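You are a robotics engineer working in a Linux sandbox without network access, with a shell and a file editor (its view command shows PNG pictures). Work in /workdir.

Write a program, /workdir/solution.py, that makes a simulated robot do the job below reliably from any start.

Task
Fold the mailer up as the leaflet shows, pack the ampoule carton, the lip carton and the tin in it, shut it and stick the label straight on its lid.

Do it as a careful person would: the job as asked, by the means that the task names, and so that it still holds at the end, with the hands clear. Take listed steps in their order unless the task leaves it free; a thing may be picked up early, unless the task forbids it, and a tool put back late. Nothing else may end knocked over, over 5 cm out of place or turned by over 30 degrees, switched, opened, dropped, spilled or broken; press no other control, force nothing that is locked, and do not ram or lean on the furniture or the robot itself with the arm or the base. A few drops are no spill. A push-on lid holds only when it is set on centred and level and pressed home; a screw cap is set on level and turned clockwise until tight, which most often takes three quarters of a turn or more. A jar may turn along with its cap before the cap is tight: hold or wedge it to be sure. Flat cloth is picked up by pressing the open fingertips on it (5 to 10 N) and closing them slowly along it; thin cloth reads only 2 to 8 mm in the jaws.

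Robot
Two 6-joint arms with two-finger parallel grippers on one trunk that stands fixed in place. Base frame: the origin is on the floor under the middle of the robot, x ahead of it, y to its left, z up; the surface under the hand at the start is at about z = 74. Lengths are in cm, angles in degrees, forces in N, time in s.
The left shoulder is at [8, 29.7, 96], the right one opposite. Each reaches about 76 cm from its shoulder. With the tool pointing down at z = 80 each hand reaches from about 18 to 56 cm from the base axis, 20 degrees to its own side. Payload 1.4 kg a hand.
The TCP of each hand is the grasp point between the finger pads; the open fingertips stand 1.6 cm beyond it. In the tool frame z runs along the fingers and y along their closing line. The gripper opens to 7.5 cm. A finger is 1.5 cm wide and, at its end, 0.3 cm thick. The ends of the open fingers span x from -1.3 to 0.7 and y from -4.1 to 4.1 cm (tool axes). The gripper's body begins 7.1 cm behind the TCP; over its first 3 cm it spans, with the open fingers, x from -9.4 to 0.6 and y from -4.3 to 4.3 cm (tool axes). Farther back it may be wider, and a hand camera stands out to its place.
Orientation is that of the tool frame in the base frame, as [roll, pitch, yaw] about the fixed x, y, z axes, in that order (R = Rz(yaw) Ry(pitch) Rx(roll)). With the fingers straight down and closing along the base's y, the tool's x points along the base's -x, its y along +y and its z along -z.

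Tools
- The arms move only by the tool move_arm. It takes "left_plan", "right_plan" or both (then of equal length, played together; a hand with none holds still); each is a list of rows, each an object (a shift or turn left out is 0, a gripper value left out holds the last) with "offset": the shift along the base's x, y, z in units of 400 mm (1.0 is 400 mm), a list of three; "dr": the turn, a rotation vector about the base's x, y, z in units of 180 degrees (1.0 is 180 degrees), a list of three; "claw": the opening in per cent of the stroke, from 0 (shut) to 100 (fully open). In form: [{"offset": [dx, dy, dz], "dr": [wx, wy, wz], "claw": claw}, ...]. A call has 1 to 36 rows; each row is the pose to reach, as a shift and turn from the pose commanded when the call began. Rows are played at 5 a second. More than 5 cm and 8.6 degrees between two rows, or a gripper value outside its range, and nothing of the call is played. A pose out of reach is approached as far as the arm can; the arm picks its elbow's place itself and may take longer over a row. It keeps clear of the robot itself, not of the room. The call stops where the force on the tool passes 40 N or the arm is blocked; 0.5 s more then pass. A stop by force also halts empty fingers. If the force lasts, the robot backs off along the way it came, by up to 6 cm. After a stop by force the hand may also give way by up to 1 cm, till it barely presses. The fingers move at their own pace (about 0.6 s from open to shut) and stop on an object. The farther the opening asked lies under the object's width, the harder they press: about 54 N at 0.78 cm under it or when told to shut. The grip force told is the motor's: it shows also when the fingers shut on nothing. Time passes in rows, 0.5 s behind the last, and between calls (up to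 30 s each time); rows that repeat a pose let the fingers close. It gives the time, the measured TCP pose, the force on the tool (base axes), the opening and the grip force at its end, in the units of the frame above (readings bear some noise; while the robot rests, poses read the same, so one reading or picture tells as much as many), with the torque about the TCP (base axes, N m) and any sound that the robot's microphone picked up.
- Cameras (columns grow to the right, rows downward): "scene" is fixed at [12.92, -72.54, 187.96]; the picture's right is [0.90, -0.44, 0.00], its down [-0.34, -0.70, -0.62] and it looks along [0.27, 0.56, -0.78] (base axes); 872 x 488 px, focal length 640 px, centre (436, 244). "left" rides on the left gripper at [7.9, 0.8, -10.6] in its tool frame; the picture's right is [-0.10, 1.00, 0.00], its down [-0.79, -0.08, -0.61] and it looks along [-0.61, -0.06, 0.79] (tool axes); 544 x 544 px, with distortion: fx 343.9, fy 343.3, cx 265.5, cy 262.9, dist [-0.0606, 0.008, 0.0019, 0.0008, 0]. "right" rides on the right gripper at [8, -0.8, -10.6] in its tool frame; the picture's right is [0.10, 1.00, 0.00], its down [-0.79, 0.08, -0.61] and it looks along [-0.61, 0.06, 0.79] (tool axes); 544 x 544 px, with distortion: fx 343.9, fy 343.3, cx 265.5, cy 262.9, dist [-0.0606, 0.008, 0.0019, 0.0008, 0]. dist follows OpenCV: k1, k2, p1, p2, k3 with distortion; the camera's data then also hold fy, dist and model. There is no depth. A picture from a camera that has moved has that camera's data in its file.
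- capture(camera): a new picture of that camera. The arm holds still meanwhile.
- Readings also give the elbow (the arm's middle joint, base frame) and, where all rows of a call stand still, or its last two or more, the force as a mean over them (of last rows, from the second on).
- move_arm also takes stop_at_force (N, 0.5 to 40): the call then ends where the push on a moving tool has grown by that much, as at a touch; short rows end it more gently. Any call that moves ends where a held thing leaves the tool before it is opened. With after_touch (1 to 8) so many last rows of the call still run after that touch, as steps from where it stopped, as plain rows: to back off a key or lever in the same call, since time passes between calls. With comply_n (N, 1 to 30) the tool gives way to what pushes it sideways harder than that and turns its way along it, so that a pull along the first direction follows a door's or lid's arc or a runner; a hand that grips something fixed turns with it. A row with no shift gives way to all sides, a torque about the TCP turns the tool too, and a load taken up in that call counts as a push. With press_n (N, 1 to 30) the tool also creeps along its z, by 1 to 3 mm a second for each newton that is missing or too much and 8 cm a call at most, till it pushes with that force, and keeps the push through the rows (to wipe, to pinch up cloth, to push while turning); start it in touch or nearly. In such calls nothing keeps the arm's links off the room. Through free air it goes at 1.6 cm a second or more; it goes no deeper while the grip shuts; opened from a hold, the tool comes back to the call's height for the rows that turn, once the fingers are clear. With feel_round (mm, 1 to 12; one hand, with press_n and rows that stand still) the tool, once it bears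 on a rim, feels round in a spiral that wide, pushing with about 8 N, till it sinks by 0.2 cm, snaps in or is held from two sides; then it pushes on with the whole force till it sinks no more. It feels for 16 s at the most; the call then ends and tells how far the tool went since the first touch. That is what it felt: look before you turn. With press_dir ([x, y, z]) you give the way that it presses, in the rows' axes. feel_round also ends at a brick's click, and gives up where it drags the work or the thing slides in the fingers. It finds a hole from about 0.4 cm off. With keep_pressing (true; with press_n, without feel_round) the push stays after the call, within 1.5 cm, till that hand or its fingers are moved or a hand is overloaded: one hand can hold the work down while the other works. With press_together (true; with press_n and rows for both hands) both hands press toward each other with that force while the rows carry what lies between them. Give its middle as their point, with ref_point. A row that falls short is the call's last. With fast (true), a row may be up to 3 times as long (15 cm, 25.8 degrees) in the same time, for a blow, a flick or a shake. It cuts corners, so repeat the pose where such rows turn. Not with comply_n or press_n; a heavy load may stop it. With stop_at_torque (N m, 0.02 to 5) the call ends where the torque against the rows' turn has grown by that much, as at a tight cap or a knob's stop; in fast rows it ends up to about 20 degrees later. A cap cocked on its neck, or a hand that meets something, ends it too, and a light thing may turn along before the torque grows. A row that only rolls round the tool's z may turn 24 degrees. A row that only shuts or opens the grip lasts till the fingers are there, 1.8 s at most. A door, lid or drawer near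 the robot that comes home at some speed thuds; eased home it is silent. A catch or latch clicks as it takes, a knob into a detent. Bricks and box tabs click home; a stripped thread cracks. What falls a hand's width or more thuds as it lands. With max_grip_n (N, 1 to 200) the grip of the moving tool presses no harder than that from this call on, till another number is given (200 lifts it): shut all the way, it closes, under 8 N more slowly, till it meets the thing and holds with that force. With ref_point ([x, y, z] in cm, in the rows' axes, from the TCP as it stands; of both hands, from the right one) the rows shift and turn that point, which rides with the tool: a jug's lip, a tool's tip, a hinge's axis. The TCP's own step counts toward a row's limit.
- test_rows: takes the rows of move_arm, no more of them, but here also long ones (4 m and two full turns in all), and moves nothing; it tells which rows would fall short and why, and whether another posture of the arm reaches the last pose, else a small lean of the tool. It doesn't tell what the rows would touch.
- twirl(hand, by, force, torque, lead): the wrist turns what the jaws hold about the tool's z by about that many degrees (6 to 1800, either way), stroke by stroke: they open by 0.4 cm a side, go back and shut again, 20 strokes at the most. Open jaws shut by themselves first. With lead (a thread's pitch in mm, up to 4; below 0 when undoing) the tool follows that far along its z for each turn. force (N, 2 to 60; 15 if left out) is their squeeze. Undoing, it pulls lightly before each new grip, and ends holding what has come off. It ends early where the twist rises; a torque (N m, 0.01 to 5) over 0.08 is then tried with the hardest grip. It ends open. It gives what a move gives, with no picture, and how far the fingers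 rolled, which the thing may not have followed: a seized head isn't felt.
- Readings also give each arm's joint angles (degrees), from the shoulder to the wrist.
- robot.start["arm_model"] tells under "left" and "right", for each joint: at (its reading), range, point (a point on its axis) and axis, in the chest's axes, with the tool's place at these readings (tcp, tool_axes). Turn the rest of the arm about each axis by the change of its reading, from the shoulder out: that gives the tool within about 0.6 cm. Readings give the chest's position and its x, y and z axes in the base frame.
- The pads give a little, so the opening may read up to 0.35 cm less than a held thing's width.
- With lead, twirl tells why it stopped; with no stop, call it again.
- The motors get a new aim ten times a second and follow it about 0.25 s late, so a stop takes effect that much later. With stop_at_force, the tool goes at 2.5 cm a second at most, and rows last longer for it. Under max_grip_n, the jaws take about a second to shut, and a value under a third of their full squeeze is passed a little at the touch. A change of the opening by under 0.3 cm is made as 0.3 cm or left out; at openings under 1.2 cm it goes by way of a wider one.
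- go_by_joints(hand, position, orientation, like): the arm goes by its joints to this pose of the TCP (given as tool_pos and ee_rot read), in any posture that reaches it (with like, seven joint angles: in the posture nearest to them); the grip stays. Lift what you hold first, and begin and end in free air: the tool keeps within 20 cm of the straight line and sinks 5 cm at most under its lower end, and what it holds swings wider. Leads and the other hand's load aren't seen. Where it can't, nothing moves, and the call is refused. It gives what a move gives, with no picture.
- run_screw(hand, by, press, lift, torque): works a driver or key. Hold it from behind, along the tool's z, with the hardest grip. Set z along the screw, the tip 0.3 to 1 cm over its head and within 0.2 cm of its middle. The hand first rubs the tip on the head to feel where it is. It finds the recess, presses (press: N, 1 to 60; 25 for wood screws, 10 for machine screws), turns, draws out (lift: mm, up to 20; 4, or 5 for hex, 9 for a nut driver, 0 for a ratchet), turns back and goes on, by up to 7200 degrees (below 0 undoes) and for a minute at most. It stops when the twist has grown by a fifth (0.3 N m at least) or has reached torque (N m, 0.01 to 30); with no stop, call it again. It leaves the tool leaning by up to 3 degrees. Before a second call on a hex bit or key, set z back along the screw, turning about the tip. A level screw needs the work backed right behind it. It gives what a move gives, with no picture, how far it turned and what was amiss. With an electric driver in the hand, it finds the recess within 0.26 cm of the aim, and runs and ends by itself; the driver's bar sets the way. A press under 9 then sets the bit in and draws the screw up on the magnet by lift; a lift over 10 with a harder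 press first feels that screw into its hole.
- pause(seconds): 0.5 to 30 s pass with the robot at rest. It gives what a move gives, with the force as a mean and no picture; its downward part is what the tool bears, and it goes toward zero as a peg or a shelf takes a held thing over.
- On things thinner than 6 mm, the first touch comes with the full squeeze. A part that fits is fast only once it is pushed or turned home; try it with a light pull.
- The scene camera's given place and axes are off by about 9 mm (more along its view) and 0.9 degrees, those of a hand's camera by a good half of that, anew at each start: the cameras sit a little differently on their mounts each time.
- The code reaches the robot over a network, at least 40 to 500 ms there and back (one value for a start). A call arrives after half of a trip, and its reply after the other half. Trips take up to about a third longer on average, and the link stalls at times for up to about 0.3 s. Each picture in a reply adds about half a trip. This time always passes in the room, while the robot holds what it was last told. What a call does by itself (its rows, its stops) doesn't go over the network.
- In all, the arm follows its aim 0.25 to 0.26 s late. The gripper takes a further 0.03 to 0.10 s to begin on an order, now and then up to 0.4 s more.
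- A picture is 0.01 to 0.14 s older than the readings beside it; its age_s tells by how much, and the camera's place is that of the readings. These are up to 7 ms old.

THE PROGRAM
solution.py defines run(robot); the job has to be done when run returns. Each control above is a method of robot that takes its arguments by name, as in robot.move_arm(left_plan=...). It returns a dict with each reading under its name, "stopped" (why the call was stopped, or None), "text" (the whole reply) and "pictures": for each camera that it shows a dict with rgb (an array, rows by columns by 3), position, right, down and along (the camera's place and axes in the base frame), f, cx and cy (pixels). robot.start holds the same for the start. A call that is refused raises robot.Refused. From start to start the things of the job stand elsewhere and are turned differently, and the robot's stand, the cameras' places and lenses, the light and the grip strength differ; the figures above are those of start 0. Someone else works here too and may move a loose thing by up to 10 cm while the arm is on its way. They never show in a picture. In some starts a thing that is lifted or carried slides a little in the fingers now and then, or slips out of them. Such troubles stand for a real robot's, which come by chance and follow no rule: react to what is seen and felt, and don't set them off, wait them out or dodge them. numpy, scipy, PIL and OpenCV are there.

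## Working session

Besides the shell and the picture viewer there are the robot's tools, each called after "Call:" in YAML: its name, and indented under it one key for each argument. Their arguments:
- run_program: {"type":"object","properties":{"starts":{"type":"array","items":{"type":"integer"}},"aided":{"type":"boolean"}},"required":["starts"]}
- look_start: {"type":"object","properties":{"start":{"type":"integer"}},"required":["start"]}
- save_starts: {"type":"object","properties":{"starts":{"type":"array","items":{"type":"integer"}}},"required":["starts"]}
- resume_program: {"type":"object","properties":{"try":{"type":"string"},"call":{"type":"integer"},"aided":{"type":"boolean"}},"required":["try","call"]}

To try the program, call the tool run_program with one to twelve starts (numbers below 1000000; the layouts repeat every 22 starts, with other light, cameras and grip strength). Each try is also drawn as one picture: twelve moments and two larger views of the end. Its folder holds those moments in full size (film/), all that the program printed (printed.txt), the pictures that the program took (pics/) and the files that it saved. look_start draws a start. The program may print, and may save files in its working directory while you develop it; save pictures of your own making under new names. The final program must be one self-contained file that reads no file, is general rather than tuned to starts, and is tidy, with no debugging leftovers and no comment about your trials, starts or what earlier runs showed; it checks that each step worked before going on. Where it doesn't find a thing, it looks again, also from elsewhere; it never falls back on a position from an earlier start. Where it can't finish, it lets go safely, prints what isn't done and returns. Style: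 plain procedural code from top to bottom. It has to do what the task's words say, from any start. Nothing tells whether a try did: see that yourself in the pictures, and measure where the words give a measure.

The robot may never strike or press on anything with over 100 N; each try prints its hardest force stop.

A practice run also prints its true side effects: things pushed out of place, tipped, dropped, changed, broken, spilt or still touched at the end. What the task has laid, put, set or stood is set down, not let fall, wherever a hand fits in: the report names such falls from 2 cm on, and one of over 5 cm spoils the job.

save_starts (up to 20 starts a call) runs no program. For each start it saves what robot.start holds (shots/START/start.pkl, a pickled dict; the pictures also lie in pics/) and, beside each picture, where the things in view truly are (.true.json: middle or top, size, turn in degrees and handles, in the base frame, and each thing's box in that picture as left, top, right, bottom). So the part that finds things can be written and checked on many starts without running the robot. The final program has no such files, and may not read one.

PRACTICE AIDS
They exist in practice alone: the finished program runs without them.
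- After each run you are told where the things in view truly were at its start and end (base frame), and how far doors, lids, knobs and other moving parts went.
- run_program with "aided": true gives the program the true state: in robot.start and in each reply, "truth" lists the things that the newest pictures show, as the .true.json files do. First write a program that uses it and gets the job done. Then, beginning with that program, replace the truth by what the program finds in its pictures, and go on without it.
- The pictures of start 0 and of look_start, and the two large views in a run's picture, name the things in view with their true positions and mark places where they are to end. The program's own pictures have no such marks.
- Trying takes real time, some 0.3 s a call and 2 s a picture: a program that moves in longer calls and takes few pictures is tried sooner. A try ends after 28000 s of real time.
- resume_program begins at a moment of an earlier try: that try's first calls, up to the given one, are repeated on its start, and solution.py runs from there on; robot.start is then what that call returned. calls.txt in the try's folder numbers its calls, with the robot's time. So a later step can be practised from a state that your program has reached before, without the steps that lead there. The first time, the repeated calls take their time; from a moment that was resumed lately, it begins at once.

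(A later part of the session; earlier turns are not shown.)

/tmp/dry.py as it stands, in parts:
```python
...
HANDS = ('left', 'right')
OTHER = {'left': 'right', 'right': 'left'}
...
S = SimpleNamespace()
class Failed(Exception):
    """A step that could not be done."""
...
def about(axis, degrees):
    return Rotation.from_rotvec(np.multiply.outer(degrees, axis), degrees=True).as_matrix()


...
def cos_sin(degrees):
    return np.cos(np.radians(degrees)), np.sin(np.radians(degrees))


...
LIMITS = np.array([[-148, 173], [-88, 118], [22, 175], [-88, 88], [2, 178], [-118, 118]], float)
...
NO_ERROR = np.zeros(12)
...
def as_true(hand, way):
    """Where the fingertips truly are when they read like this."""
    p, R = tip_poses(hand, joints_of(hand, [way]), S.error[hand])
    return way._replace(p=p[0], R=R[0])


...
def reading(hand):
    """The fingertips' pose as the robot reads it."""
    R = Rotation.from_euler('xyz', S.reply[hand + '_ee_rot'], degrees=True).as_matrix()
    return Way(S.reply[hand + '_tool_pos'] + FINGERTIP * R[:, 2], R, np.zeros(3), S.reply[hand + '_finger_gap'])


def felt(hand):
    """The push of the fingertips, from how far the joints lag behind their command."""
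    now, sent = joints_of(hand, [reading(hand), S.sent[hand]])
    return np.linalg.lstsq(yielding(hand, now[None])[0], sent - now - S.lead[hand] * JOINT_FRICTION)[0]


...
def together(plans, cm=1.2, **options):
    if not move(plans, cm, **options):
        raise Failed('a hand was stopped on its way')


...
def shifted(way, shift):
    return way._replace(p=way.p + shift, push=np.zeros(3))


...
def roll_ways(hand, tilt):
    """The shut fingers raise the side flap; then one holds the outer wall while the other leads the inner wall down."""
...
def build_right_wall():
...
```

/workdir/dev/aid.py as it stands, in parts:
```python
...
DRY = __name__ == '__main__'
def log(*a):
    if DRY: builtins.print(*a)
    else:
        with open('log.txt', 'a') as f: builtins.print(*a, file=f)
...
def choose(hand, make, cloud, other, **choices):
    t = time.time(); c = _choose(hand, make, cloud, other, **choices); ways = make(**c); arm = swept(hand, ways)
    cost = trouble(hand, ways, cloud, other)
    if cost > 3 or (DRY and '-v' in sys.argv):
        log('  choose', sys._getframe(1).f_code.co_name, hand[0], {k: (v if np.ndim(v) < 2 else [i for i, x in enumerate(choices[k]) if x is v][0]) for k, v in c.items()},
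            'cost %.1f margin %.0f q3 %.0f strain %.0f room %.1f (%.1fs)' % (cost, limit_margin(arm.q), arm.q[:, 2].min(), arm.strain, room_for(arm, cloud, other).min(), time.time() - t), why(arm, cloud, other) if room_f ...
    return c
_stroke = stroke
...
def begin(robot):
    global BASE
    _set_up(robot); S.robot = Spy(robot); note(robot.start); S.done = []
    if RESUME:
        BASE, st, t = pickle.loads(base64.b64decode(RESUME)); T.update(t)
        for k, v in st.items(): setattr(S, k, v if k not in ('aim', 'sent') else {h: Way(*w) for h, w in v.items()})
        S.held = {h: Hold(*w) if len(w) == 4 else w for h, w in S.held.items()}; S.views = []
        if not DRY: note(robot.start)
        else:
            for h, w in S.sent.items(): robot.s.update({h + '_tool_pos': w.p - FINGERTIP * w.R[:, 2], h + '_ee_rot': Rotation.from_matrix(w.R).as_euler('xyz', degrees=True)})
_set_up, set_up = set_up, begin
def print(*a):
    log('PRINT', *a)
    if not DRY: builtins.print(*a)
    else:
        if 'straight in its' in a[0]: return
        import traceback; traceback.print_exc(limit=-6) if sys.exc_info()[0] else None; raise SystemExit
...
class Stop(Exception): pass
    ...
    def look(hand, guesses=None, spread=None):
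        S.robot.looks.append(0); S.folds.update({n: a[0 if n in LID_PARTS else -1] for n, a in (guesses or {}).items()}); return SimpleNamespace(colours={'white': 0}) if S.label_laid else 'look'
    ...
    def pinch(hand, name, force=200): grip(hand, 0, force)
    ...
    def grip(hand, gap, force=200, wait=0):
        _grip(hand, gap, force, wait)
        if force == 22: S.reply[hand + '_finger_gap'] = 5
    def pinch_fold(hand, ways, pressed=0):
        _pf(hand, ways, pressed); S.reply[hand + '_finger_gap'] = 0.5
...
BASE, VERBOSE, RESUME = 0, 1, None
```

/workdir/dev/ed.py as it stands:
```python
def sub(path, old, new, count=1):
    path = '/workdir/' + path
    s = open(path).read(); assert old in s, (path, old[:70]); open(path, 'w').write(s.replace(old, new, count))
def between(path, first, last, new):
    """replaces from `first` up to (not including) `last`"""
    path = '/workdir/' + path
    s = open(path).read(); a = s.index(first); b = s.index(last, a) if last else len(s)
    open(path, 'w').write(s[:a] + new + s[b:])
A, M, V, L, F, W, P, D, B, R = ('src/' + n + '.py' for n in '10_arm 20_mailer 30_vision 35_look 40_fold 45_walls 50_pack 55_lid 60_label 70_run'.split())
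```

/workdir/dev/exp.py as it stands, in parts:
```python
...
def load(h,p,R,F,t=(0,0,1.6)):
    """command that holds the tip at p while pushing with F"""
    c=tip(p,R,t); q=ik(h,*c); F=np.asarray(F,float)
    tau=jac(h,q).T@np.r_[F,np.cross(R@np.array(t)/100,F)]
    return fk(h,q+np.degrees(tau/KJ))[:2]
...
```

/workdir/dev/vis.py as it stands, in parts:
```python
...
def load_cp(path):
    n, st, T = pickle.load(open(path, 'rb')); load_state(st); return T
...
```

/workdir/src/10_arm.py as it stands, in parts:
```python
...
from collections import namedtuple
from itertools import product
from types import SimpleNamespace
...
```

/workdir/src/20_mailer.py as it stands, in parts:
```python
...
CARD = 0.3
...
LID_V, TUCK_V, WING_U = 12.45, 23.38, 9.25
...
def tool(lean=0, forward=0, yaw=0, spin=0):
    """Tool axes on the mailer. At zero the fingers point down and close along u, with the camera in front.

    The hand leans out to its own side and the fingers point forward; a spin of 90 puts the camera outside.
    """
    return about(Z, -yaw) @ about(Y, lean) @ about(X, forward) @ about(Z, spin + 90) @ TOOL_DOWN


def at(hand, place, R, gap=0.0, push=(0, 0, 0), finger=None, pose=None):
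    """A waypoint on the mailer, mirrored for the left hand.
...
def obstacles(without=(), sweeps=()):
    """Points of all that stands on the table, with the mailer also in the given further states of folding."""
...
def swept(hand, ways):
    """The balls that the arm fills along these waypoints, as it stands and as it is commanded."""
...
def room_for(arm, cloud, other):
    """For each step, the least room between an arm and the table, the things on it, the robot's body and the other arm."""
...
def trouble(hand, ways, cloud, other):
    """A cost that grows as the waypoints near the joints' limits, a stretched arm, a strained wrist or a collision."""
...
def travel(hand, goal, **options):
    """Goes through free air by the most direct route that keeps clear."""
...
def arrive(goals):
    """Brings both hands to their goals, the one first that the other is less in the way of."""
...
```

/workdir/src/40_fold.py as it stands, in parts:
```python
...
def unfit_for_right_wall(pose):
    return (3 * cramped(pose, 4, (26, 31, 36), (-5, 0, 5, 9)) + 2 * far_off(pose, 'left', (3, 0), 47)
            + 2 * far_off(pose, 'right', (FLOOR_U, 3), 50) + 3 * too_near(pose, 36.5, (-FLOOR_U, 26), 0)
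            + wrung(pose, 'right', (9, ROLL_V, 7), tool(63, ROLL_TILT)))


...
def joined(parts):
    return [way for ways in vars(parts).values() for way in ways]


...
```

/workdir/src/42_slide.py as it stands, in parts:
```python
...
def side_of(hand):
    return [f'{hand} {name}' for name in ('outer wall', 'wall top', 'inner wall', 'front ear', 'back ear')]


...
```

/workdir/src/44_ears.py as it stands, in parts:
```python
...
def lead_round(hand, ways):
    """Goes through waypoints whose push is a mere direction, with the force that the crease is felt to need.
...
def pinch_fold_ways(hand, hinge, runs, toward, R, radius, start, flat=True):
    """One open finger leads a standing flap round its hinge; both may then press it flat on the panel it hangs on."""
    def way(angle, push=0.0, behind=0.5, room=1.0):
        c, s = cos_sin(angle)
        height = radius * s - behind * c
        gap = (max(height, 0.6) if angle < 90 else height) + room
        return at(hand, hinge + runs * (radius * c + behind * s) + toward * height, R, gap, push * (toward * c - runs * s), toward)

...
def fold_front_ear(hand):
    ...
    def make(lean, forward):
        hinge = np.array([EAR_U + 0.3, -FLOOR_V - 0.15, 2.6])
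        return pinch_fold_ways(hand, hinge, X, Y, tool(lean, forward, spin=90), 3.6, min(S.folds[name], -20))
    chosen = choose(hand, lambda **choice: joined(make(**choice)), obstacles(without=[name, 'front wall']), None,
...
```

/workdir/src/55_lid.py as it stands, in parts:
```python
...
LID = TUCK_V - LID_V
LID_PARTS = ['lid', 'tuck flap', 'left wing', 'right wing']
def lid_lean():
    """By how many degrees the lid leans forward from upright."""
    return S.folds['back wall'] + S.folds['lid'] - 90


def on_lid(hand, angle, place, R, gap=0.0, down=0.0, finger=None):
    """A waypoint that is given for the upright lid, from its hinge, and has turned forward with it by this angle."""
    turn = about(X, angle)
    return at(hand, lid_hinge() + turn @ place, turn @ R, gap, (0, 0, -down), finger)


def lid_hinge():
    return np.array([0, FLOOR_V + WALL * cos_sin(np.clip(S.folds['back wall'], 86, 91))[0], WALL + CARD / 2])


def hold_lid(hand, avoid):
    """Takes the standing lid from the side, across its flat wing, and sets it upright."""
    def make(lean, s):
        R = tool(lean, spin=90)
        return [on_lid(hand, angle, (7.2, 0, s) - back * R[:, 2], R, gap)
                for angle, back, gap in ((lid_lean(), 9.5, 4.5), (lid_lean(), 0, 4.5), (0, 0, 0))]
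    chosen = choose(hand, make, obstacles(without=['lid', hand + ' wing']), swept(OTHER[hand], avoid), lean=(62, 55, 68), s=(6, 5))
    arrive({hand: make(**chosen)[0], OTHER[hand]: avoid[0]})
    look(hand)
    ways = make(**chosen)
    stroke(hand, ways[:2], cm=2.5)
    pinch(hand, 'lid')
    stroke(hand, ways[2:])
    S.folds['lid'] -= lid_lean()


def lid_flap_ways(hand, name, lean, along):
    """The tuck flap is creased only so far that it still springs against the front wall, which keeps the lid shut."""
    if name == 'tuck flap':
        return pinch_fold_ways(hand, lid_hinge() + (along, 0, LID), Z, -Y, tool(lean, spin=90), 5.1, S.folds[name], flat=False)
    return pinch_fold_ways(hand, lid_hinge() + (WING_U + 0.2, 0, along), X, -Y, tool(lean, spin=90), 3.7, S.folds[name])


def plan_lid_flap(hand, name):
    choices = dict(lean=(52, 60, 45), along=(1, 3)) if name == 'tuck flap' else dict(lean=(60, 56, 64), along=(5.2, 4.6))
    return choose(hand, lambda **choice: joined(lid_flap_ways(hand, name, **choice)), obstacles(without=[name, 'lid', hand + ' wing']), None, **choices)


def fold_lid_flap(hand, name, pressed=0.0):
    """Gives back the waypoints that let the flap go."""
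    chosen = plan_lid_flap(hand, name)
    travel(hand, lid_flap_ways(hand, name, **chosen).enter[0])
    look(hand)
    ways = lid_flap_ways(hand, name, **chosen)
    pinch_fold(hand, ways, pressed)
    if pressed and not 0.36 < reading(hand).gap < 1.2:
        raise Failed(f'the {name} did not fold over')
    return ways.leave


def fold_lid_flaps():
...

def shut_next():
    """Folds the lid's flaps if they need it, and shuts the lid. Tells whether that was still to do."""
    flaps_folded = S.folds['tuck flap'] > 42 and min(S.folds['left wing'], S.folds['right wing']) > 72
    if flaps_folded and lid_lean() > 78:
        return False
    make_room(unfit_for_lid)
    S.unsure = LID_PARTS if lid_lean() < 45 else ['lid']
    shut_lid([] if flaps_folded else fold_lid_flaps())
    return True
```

```bash
cd /workdir; cat > dev/rollmap2.py <<'E'
exec(open('/workdir/dev/vis.py').read())
class Rb: start = pickle.load(open('/workdir/shots/0/start.pkl','rb'))
set_up(Rb)
T=load_cp(glob.glob('/workdir/runs/073_start10/cp_*build_right_wall.pkl')[0])
S.error={h:NO_ERROR for h in HANDS}
print(S.places)
hand='right'
for yaw in (-110,-100,-90,-80,-70):
    for x in (36.5,38.5,41):
        line=''
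        for y in (5,8,11,14,17,20):
            S.mailer=np.array([x,y,yaw],float)
            best=None; cloud=obstacles(without=side_of(hand))
            for tilt in (28,20):
                ways=joined(roll_ways(hand,tilt))
                arm=swept(hand,ways)
                m=np.minimum(arm.q-LIMITS[:,0],LIMITS[:,1]-arm.q)
                r,j=np.unravel_index(m.argmin(),m.shape)
                c=(trouble(hand,ways,cloud,None),m.min(),j+1,arm.q[:,2].min(),room_for(arm,cloud,None).min(),unfit_for_right_wall(S.mailer))
                if best is None or c<best: best=c
            line+=' | %4.0f m%3.0f J%d q%3.0f r%4.1f U%3.0f'%best
        print(yaw,x,line)
E
python3 dev/rollmap2.py
```

```text
{'label': array([ 41.55, -27.8 , -82.1 ]), 'feeder': array([ 45.81, -27.21, -82.1 ])}
-110 36.5  | 1026 m-26 J4 q117 r-2.6 U 68 | 1018 m-18 J4 q109 r-2.4 U 42 | 1012 m-12 J4 q100 r-2.3 U 29 | 1005 m -5 J4 q 90 r-2.2 U 27 |   91 m  2 J4 q 79 r-2.1 U 27 |   87 m  9 J4 q 66 r-2.1 U 27
-110 38.5  | 1018 m-18 J4 q114 r-2.5 U 51 | 1012 m-12 J4 q106 r-2.5 U 30 | 1006 m -6 J4 q 97 r-2.3 U 21 | 1001 m -1 J4 q 87 r-2.0 U 21 |   74 m  5 J4 q 76 r-1.7 U 21 |   62 m 10 J4 q 63 r-1.4 U 22
-110 41  | 1011 m-11 J4 q110 r-1.7 U 39 | 1006 m -6 J4 q102 r-1.4 U 23 | 1000 m -0 J4 q 93 r-1.3 U 18 |   57 m  4 J4 q 84 r-1.2 U 15 |   45 m  7 J4 q 72 r-0.9 U 13 |   35 m 13 J4 q 58 r-0.6 U 17
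-100 36.5  | 1013 m-13 J4 q122 r-1.8 U 56 | 1009 m -9 J4 q114 r-1.5 U 39 | 1005 m -5 J4 q106 r-1.3 U 25 | 1000 m  0 J4 q 97 r-1.3 U 21 |   53 m  5 J4 q 88 r-1.1 U 16 |   41 m  9 J4 q 77 r-0.8 U 14
-100 38.5  | 1006 m -6 J4 q119 r-1.3 U 41 | 1004 m -4 J4 q111 r-1.1 U 31 | 1000 m -0 J4 q103 r-1.3 U 22 |   45 m  4 J4 q 95 r-0.8 U 21 |    4 m  8 J4 q 85 r 0.6 U 12 |    2 m 12 J4 q 73 r 1.1 U 11
-100 41  | 1000 m  0 J4 q114 r-1.3 U 27 |   63 m  2 J4 q107 r-1.2 U 24 |   56 m  5 J4 q 99 r-1.1 U 23 |   52 m  8 J4 q 90 r-1.1 U 14 |   25 m 12 J4 q 80 r-0.3 U  8 |    0 m 16 J4 q 68 r 1.8 U  7
-90 36.5  |   66 m  3 J4 q124 r-1.4 U 31 |   59 m  4 J4 q117 r-1.2 U 32 |   53 m  5 J4 q110 r-1.1 U 21 |   58 m  8 J4 q102 r-1.3 U 14 |   19 m 11 J4 q 93 r-0.1 U  4 |    0 m 14 J4 q 83 r 1.8 U  4
-90 38.5  |   56 m  8 J4 q121 r-1.2 U 27 |   58 m  8 J4 q114 r-1.3 U 28 |   60 m  9 J4 q107 r-1.3 U 22 |   49 m 11 J4 q 99 r-1.0 U 14 |   25 m 14 J4 q 90 r-0.3 U  7 |    0 m 17 J4 q 80 r 1.8 U  6
-90 41  |   63 m 13 J4 q116 r-1.4 U 23 |   58 m 13 J4 q110 r-1.3 U 28 |   61 m 14 J4 q102 r-1.4 U 20 |   52 m 16 J4 q 94 r-1.1 U 15 |   36 m 18 J4 q 85 r-0.6 U 10 |    0 m 21 J4 q 75 r 1.8 U 10
-80 36.5  |   60 m 14 J4 q118 r-1.3 U 28 |   58 m 15 J4 q118 r-1.3 U 33 |   57 m 17 J4 q110 r-1.2 U 25 |   50 m 19 J4 q104 r-1.0 U 16 |    3 m 20 J4 q 96 r 0.8 U 10 |    0 m 22 J4 q 86 r 1.8 U 13
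-80 38.5  |   60 m 18 J4 q100 r-1.3 U 22 |   60 m 19 J4 q115 r-1.3 U 26 |   54 m 20 J4 q108 r-1.1 U 19 |   50 m 22 J4 q100 r-1.0 U 12 |    3 m 24 J4 q 92 r 0.9 U  7 |    0 m 26 J4 q 83 r 1.8 U 10
-80 41  |   70 m 22 J4 q 92 r-1.6 U 23 |   61 m 23 J4 q107 r-1.3 U 27 |   57 m 25 J4 q103 r-1.2 U 20 |   53 m 27 J4 q 95 r-1.1 U 16 |    3 m 28 J4 q 87 r 0.7 U 11 |    0 m 30 J4 q 77 r 1.8 U 13
-70 36.5  |   66 m 26 J4 q 81 r-1.5 U 34 |   66 m 26 J4 q 97 r-1.5 U 34 |   55 m 26 J4 q 99 r-1.2 U 30 |   19 m 28 J4 q 85 r-0.1 U 23 |    0 m 30 J4 q 85 r 1.8 U 20 |    0 m 33 J4 q 84 r 1.8 U 21
-70 38.5  |   70 m 29 J5 q 72 r-1.6 U 27 |   68 m 29 J4 q 75 r-1.6 U 33 |   66 m 30 J4 q 76 r-1.5 U 26 |   22 m 31 J4 q 92 r-0.2 U 23 |    0 m 33 J4 q 77 r 1.8 U 18 |    0 m 36 J4 q 75 r 1.8 U 18
-70 41  |   66 m 29 J5 q 60 r-1.5 U 24 |   66 m 31 J5 q 63 r-1.5 U 28 |   66 m 34 J4 q 83 r-1.5 U 27 |   13 m 36 J4 q 83 r 0.1 U 22 |    0 m 37 J5 q 65 r 1.8 U 17 |    0 m 40 J5 q 64 r 1.8 U 17
```

```bash
cd /workdir; cp -r src old/src_ctx14a; cat dev/ed.py; python3 - <<'E'
import sys; sys.path.insert(0,'dev')
from ed import *
E44='src/44_ears.py'
between(E44,'def lead_round(','def pinch_fold_ways(','''def lead_round(hand, ways):
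    """Goes along waypoints whose push is a mere direction, never far ahead of the flap, with the force that it is felt to need.

    The hand that holds the mailer pushes against it.
    """
    def finger(way):
        return way.p + np.sign(ways[0].R[:, 1] @ ways[0].push) * way.gap / 2 * way.R[:, 1]
    holder, force = S.aim[OTHER[hand]], 0.0
    for _ in range(18):
        here = finger(as_true(hand, reading(hand)))
        ahead = [k for k, way in enumerate(ways) if (finger(way) - here) @ way.push > 0 or k == len(ways) - 1][0]
        if ahead == len(ways) - 1:
            break
        push = force * ways[ahead].push
        together({hand: [ways[min(ahead + 3, len(ways) - 1)]._replace(push=push)],
                  OTHER[hand]: [holder._replace(push=holder.push - 0.8 * push * (1, 1, 0))]}, 1.5)
        force = np.clip(felt(hand) @ ways[ahead].push, 0, 12)


''')
print(open(E44).read()[:2600])
E
```

```text
def sub(path, old, new, count=1):
    path = '/workdir/' + path
    s = open(path).read(); assert old in s, (path, old[:70]); open(path, 'w').write(s.replace(old, new, count))
def between(path, first, last, new):
    """replaces from `first` up to (not including) `last`"""
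    path = '/workdir/' + path
    s = open(path).read(); a = s.index(first); b = s.index(last, a) if last else len(s)
    open(path, 'w').write(s[:a] + new + s[b:])
A, M, V, L, F, W, P, D, B, R = ('src/' + n + '.py' for n in '10_arm 20_mailer 30_vision 35_look 40_fold 45_walls 50_pack 55_lid 60_label 70_run'.split())


# ---------------------------------------------------------------- folding flaps that stand

def lead_round(hand, ways):
    """Goes along waypoints whose push is a mere direction, never far ahead of the flap, with the force that it is felt to need.

    The hand that holds the mailer pushes against it.
    """
    def finger(way):
        return way.p + np.sign(ways[0].R[:, 1] @ ways[0].push) * way.gap / 2 * way.R[:, 1]
    holder, force = S.aim[OTHER[hand]], 0.0
    for _ in range(18):
        here = finger(as_true(hand, reading(hand)))
        ahead = [k for k, way in enumerate(ways) if (finger(way) - here) @ way.push > 0 or k == len(ways) - 1][0]
        if ahead == len(ways) - 1:
            break
        push = force * ways[ahead].push
        together({hand: [ways[min(ahead + 3, len(ways) - 1)]._replace(push=push)],
                  OTHER[hand]: [holder._replace(push=holder.push - 0.8 * push * (1, 1, 0))]}, 1.5)
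        force = np.clip(felt(hand) @ ways[ahead].push, 0, 12)


def pinch_fold_ways(hand, hinge, runs, toward, R, radius, start, flat=True):
    """One open finger leads a standing flap round its hinge; both may then press it flat on the panel it hangs on."""
    def way(angle, push=0.0, behind=0.5, room=1.0):
        c, s = cos_sin(angle)
        height = radius * s - behind * c
        gap = (max(height, 0.6) if angle < 90 else height) + room
        return at(hand, hinge + runs * (radius * c + behind * s) + toward * height, R, gap, push * (toward * c - runs * s), toward)

    def off(near):
        return shifted(near, -6.5 * near.R[:, 2])
    first = min(start, 20) - 20
    entry = way(first, behind=1.3, room=2.2)
    parts = SimpleNamespace(enter=[off(entry), entry], carry=[way(angle, 1) for angle in (*np.linspace(first + 30, 90, 7), 105, 120)])
    if flat:
        parts.carry.append(way(135, 1))
        parts.close = [way(145, room=0.15)]
        parts.shut = [at(hand, hinge - 0.75 * radius * runs + 0.15 * toward, R)]
        parts.leave = [way(150, room=0.3), way(130), way(110), way(90, behind=1.0), off(way(90, behind=1.0))]
    else:
        parts.close = [way(100)]
        parts.leave = [way(80), way(55, behind=1.0), off(way(55, behind=1.0))]
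    return parts


def pinch_fold(hand, ways, pressed=0.0):
    holder = S.aim[OTHER[hand]]
    stroke(hand, ways.enter, cm=2.5, settle=0)
    lead_round(hand, ways.carry)
    together({hand: ways.close, OTHER[hand]: [holder]})
    if pressed:
        stroke(hand, ways.shut, settle=round(5 * pressed), max_grip_n=40)


def fold_front_ear(hand):
    make_room(unfit_for_front_ears, unfit_for
```

```bash
cd /workdir; python3 - <<'E'
import sys; sys.path.insert(0,'dev')
from ed import *
E44='src/44_ears.py'
between(E44,'def lead_round(','def pinch_fold(hand','''def lead_round(hand, ways):
    """Goes along waypoints whose push is a mere direction, never far ahead of the flap, with the force that it is felt to need.

    The hand that holds the mailer pushes against it.
    """
    def finger(way):
        return way.p + np.sign(ways[0].R[:, 1] @ ways[0].push) * way.gap / 2 * way.R[:, 1]
    holder, force, left = S.aim[OTHER[hand]], 0.0, ways
    for _ in range(22):
        push = force * left[0].push
        together({hand: [left[:4][-1]._replace(push=push)],
                  OTHER[hand]: [holder._replace(push=holder.push - 0.8 * push * (1, 1, 0))]}, 1.5)
        here = finger(as_true(hand, reading(hand)))
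        left = list(dropwhile(lambda way: (here - finger(way)) @ way.push > 0, ways))
        if len(left) < 3:
            return
        force = np.clip(felt(hand) @ left[0].push, 0, 12)


def pinch_fold_ways(hand, hinge, runs, toward, R, radius, start, end=140, depth=0.0):
    """One open finger leads a standing flap round its hinge. Both then press it flat at this depth from the hinge, if any."""
    def way(angle, push=0.0, behind=0.5, room=1.0, radius=radius):
        c, s = cos_sin(angle)
        height = radius * s - behind * c
        gap = (max(height, 0.6) if angle < 90 else height) + room
        return at(hand, hinge + runs * (radius * c + behind * s) + toward * height, R, gap, push * (toward * c - runs * s), toward)

    def off(near):
        return shifted(near, -6.5 * near.R[:, 2])
    first = min(start, 20) - 20
    entry = way(first, behind=1.3, room=2.2)
    parts = SimpleNamespace(enter=[off(entry), entry], carry=[way(angle, 1) for angle in np.arange(end, first + 15, -4)[::-1]])
    if depth:
        parts.close = [way(145, room=0.15)]
        parts.shut = [at(hand, hinge - depth * runs + 0.15 * toward, R)]
        parts.leave = [way(150, room=0.3, radius=depth + 0.5), way(130, radius=depth + 0.8), way(110), way(90, behind=1.0)]
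    else:
        parts.close = [way(100)]
        parts.leave = [way(80), way(55, behind=1.0)]
    parts.leave.append(off(parts.leave[-1]))
    return parts


''')
sub(E44,"3.6, min(S.folds[name], -20))","3.6, min(S.folds[name], -20), depth=2.7)")
sub(A,'from itertools import product','from itertools import dropwhile, product')
between(D,'def hold_lid(','def shut_next(','''def hold_lid(hand, avoid):
    """Takes the standing lid from the side, across its flat wing, and sets it upright."""
    def make(lean, s):
        R = tool(lean, spin=90)
        return [on_lid(hand, angle, (7.6, 0, s) - back * R[:, 2], R, gap)
                for angle, back, gap in ((lid_lean(), 9.5, 4.5), (lid_lean(), 0, 4.5), (0, 0, 0))]
    cloud = obstacles(without=['lid', hand + ' wing'], sweeps=[{'tuck flap': angle} for angle in (65, 95, 125)])
    chosen = choose(hand, make, cloud, swept(OTHER[hand], avoid), lean=(62, 66, 58), s=(4.6, 5.2))
    arrive({hand: make(**chosen)[0], OTHER[hand]: avoid[0]})
    look(hand)
    ways = make(**chosen)
    stroke(hand, ways[:2], cm=2.5)
    pinch(hand, 'lid')
    stroke(hand, ways[2:])
    S.folds['lid'] -= lid_lean()


def lid_flap_ways(hand, name, lean, along, end=128):
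    """The tuck flap is creased only so far that it still springs against the front wall, which keeps the lid shut."""
    if name == 'tuck flap':
        return pinch_fold_ways(hand, lid_hinge() + (along, 0, LID), Z, -Y, tool(lean, spin=90), 5.1, S.folds[name], end)
    return pinch_fold_ways(hand, lid_hinge() + (WING_U + 0.2, 0, along), X, -Y, tool(lean, spin=90), 3.7, S.folds[name], depth=2)


def plan_lid_flap(hand, name):
    choices = dict(lean=(52, 60, 45), along=(1, 3)) if name == 'tuck flap' else dict(lean=(60, 64, 57), along=(4.6, 5.2))
    cloud = obstacles(without=[name, 'lid', hand + ' wing'])
    return choose(hand, lambda **choice: joined(lid_flap_ways(hand, name, **choice)), cloud, None, **choices)


def fold_lid_flap(hand, name, pressed=0.0, **options):
    """Gives back the waypoints that let the flap go."""
    chosen = plan_lid_flap(hand, name)
    travel(hand, lid_flap_ways(hand, name, **chosen).enter[0])
    look(hand)
    ways = lid_flap_ways(hand, name, **chosen, **options)
    pinch_fold(hand, ways, pressed)
    if pressed and not 0.36 < reading(hand).gap < 1.2:
        raise Failed(f'the {name} did not fold over')
    return ways.leave


def fold_lid_flaps():
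    """The right hand keeps hold of its wing, so as to steady the lid. Gives back the waypoints that let it go."""
    hold_lid('left', joined(lid_flap_ways('right', 'tuck flap', **plan_lid_flap('right', 'tuck flap'))))
    for end in (128, 134, 140):
        if S.folds['tuck flap'] < 54:
            stroke('right', fold_lid_flap('right', 'tuck flap', end=end))
            look('right', {'tuck flap': (62, 0, 30)})
    if S.folds['tuck flap'] < 48:
        raise Failed('the tuck flap did not take its crease')
    leave = fold_lid_flap('right', 'right wing', 0.4)
    S.folds['right wing'] = 172
    grip('left', 3.5)
    stroke('left', [shifted(S.aim['left'], -9.5 * S.aim['left'].R[:, 2])], cm=2.5, settle=0)
    stroke('left', fold_lid_flap('left', 'left wing', 0.8), max_grip_n=200)
    look('left', {'left wing': (95, 20, 60)})
    return leave


def shutting_ways(hand, lean, u):
    """The open fingers sit over the lid's front corner and carry it down; one then presses the lid home."""
    def astride(angle, deep, force=0.0, behind=0.0):
        R = about(X, -min(angle + 8, 28)) @ tool(np.interp(angle, (0, 30), (lean, 20)), spin=90)
        gap = 3.9 / abs(R[1, 1])
        down = deep + gap * abs(R[2, 1]) - 0.5 * abs(R[2, 0])
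        return on_lid(hand, angle, (u, CARD / 2 + behind, LID - down), R, gap + 0.3 * behind, force, Y)

    def on_top(angle, force, up=0.0):
        return on_lid(hand, angle, (u, CARD / 2 + 0.2 + up, 7.4), about(X, -7 - angle) @ tool(20, spin=90), 4.4, force, Y)
    first = np.clip(lid_lean(), 0, 52)
    return SimpleNamespace(
        over=[astride(first, -5, 0, 1.3), astride(first, -2, 0, 1.3), astride(first, -0.5, 3, 1.3)],
        enter=[astride(first, 0.7, 6, 0.7), astride(first, 1.7, 7)],
        carry=[astride(angle, np.interp(angle, (58, 68), (1.8, 1)), np.interp(angle, (15, 35), (6, 3.5)))
               for angle in (5, 15, 25, 35, 45, 52, 58, 63, 68) if angle > first],
        press=[on_top(70, 7), on_top(76, 8), on_top(83, 8), on_top(90, 10), on_top(90, 16)],
        leave=[on_top(90, 6), on_top(90, 0), on_top(90, 0, 1.5), on_top(90, 0, 8)])


def shut_lid(leave):
    chosen = choose('left', lambda **choice: joined(shutting_ways('left', **choice)),
                    obstacles(without=[*LID_PARTS, 'front wall']), None, lean=(35, 25, 45), u=(2, 4))
    travel('left', shutting_ways('left', **chosen).over[0])
    look('left')
    ways = shutting_ways('left', **chosen)
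    stroke('left', ways.over + ways.enter, cm=0.8)
    if leave:
        stroke('right', leave, max_grip_n=200)
        S.folds['right wing'] = 98
    S.unsure = ['lid']
    stroke('left', ways.carry + ways.press, cm=0.8, degrees=4, settle=4)
    stroke('left', ways.leave)
    S.folds.update({'lid': 91, 'tuck flap': 90})
    look('left', {'lid': (91, 70, 45)})


''')
# dev: several checkpoints, stepwise strokes
sub('dev/mk',"""if '-r' in a: s+='RESUME = %r\\n'%base64.b64encode(open(a[a.index('-r')+1],'rb').read())""",
"""if '-r' in a:
    import pickle,re
    cps={}
    for f in a[a.index('-r')+1:]:
        if not f.endswith('.pkl'): break
        name=f.split('/')[-1][3:-4]; t=float(re.search('== '+name+' t=([0-9.]+)',open(os.path.dirname(f)+'/log.txt').read())[1])
        cps[t]=base64.b64encode(open(f,'rb').read()); print(f.split('/')[-2],name,t)
    s+='RESUME = %r\\n'%cps""")
sub('dev/aid.py',"base64.b64decode(RESUME))","base64.b64decode(RESUME[min(RESUME, key=lambda t: abs(t - robot.start['time_s']))]))")
E
cat > dev/t_lid.py <<'E'
_stroke2 = stroke
def stroke(hand, ways, *a, **k):
    if sys._getframe(1).f_code.co_name == 'shut_lid' and not DRY:
        for w in ways: _stroke2(hand, [w], *a, **{**k, 'settle': 0})
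    else: _stroke2(hand, ways, *a, **k) if sys._getframe(1).f_code.co_name != 'travel' else _stroke(hand, ways, *a, **k)
_angles = angles
def angles(r): return ' '.join(w for w in _angles(r).split() if ':' not in w or w.split(':')[0] in ('l', 'tf', 'llW', 'rlW', 'fw'))
def run(robot):
    set_up(robot)
    try: shut_next()
    except Failed as f: log('FAILED', f)
E
dev/mk dev/t_lid.py -r runs/073_start3/cp_313*.pkl -d 3 -v | cut -c1-200;  dev/mk dev/t_lid.py -r runs/073_start10/cp_363*.pkl -d 10 -v | cut -c1-200; dev/mk dev/t_lid.py -r runs/073_start3/cp_313*.pkl runs/073_start10/cp_363*.pkl runs/073_start11/cp_375*.pkl runs/073_start21/cp_293*.pkl
```

```text
073_start3 313_fold_lid_flaps 540.6
--- start 3
> fold_lid_flaps [ 38.73   0.26 -89.6 ] 
  choose plan_lid_flap r {'lean': 52, 'along': 1} cost 0.0 margin 18 q3 56 strain 2 room 8.1 (0.0s) 
  choose hold_lid l {'lean': 66, 's': 4.6} cost 2.1 margin 21 q3 97 strain 0 room 1.0 (0.0s) cloud 1.0 ball 42 row 4/7 at [-9.  3. 16.] table 6.9 beam 22.2 arm 8.8
  choose plan_lid_flap r {'lean': 52, 'along': 1} cost 0.0 margin 18 q3 56 strain 2 room 8.1 (0.0s) 
  choose plan_lid_flap r {'lean': 64, 'along': 4.6} cost 0.5 margin 20 q3 78 strain 2 room 1.4 (0.1s) 
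  choose plan_lid_flap l {'lean': 64, 'along': 4.6} cost 0.5 margin 17 q3 83 strain 2 room 1.4 (0.1s) 
> shut_lid [ 38.73   0.26 -89.6 ] 
  choose shut_lid l {'lean': 35, 'u': 2} cost 0.2 margin 12 q3 51 strain 9 room 6.3 (0.0s) 
dry ok 96.8 s 51 calls 8 looks
073_start10 363_fold_lid_flaps 663.7
--- start 10
> fold_lid_flaps [ 36.48   1.62 -88.19] 
  choose plan_lid_flap r {'lean': 52, 'along': 1} cost 0.0 margin 19 q3 59 strain 2 room 8.1 (0.0s) 
  choose hold_lid l {'lean': 66, 's': 4.6} cost 2.1 margin 19 q3 104 strain 0 room 1.0 (0.0s) cloud 1.0 ball 42 row 4/7 at [-9.  3. 16.] table 6.9 beam 19.8 arm 9.0
  choose plan_lid_flap r {'lean': 52, 'along': 1} cost 0.0 margin 19 q3 59 strain 2 room 8.1 (0.0s) 
  choose plan_lid_flap r {'lean': 60, 'along': 4.6} cost 3.2 margin 23 q3 82 strain 2 room 0.7 (0.1s) cloud 0.7 ball 38 row 15/50 at [28.  5.  8.] table 8.5 beam 19.3
  choose plan_lid_flap l {'lean': 64, 'along': 4.6} cost 0.5 margin 15 q3 92 strain 2 room 1.4 (0.1s) 
> shut_lid [ 36.48   1.62 -88.19] 
  choose shut_lid l {'lean': 35, 'u': 2} cost 0.0 margin 19 q3 67 strain 9 room 4.1 (0.0s) 
dry ok 97.2 s 52 calls 8 looks
073_start3 313_fold_lid_flaps 540.6
073_start10 363_fold_lid_flaps 663.7
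073_start11 375_fold_lid_flaps 681.7
073_start21 293_fold_lid_flaps 594.5
```

```bash
cd /workdir && ls && wc -l src/*.py && cat dev/t_lid.py && cat dev/mk
```

```text
dev
old
pics
runs
shots
solution.py
src
start0
v
   333 src/10_arm.py
   248 src/20_mailer.py
   250 src/30_vision.py
   259 src/35_look.py
   314 src/40_fold.py
    80 src/42_slide.py
    90 src/44_ears.py
   141 src/45_walls.py
   137 src/50_pack.py
   129 src/55_lid.py
   151 src/60_label.py
    72 src/70_run.py
  2204 total
_stroke2 = stroke
def stroke(hand, ways, *a, **k):
    if sys._getframe(1).f_code.co_name == 'shut_lid' and not DRY:
        for w in ways: _stroke2(hand, [w], *a, **{**k, 'settle': 0})
    else: _stroke2(hand, ways, *a, **k) if sys._getframe(1).f_code.co_name != 'travel' else _stroke(hand, ways, *a, **k)
_angles = angles
def angles(r): return ' '.join(w for w in _angles(r).split() if ':' not in w or w.split(':')[0] in ('l', 'tf', 'llW', 'rlW', 'fw'))
def run(robot):
    set_up(robot)
    try: shut_next()
    except Failed as f: log('FAILED', f)
#!/usr/bin/env python3
"""mk TEST [-r cp.pkl] [-d starts...] [-u]: builds solution.py from src + dev aids, and dry-runs it"""
import sys,glob,base64,subprocess,os
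os.chdir('/workdir'); a=sys.argv[1:]
parts=sorted(glob.glob('src/*.py'))+['dev/aid.py']+[a[0]]
s=''.join(open(p).read() for p in parts)
if '-r' in a:
    import pickle,re
    cps={}
    for f in a[a.index('-r')+1:]:
        if not f.endswith('.pkl'): break
        name=f.split('/')[-1][3:-4]; t=float(re.search('== '+name+' t=([0-9.]+)',open(os.path.dirname(f)+'/log.txt').read())[1])
        cps[t]=base64.b64encode(open(f,'rb').read()); print(f.split('/')[-2],name,t)
    s+='RESUME = %r\n'%cps
s+='''if DRY:
    run(Dry(int(sys.argv[1]))); builtins.print('dry ok', S.reply['time_s'], 's', S.robot.n, 'calls', len(S.robot.looks), 'looks')
'''
open('solution.py','w').write(s); compile(s,'solution.py','exec')
if '-d' in a:
    for k in a[a.index('-d')+1:]:
        if not k.isdigit(): break
        r=subprocess.run(['python3','solution.py',k]+(['-v'] if '-v' in a else []),capture_output=True,text=True)
        print('--- start',k); print('\n'.join(l for l in r.stdout.split('\n') if l and ' cap ' not in l and 'CHECKP' not in l)+r.stderr[-1200:])
```

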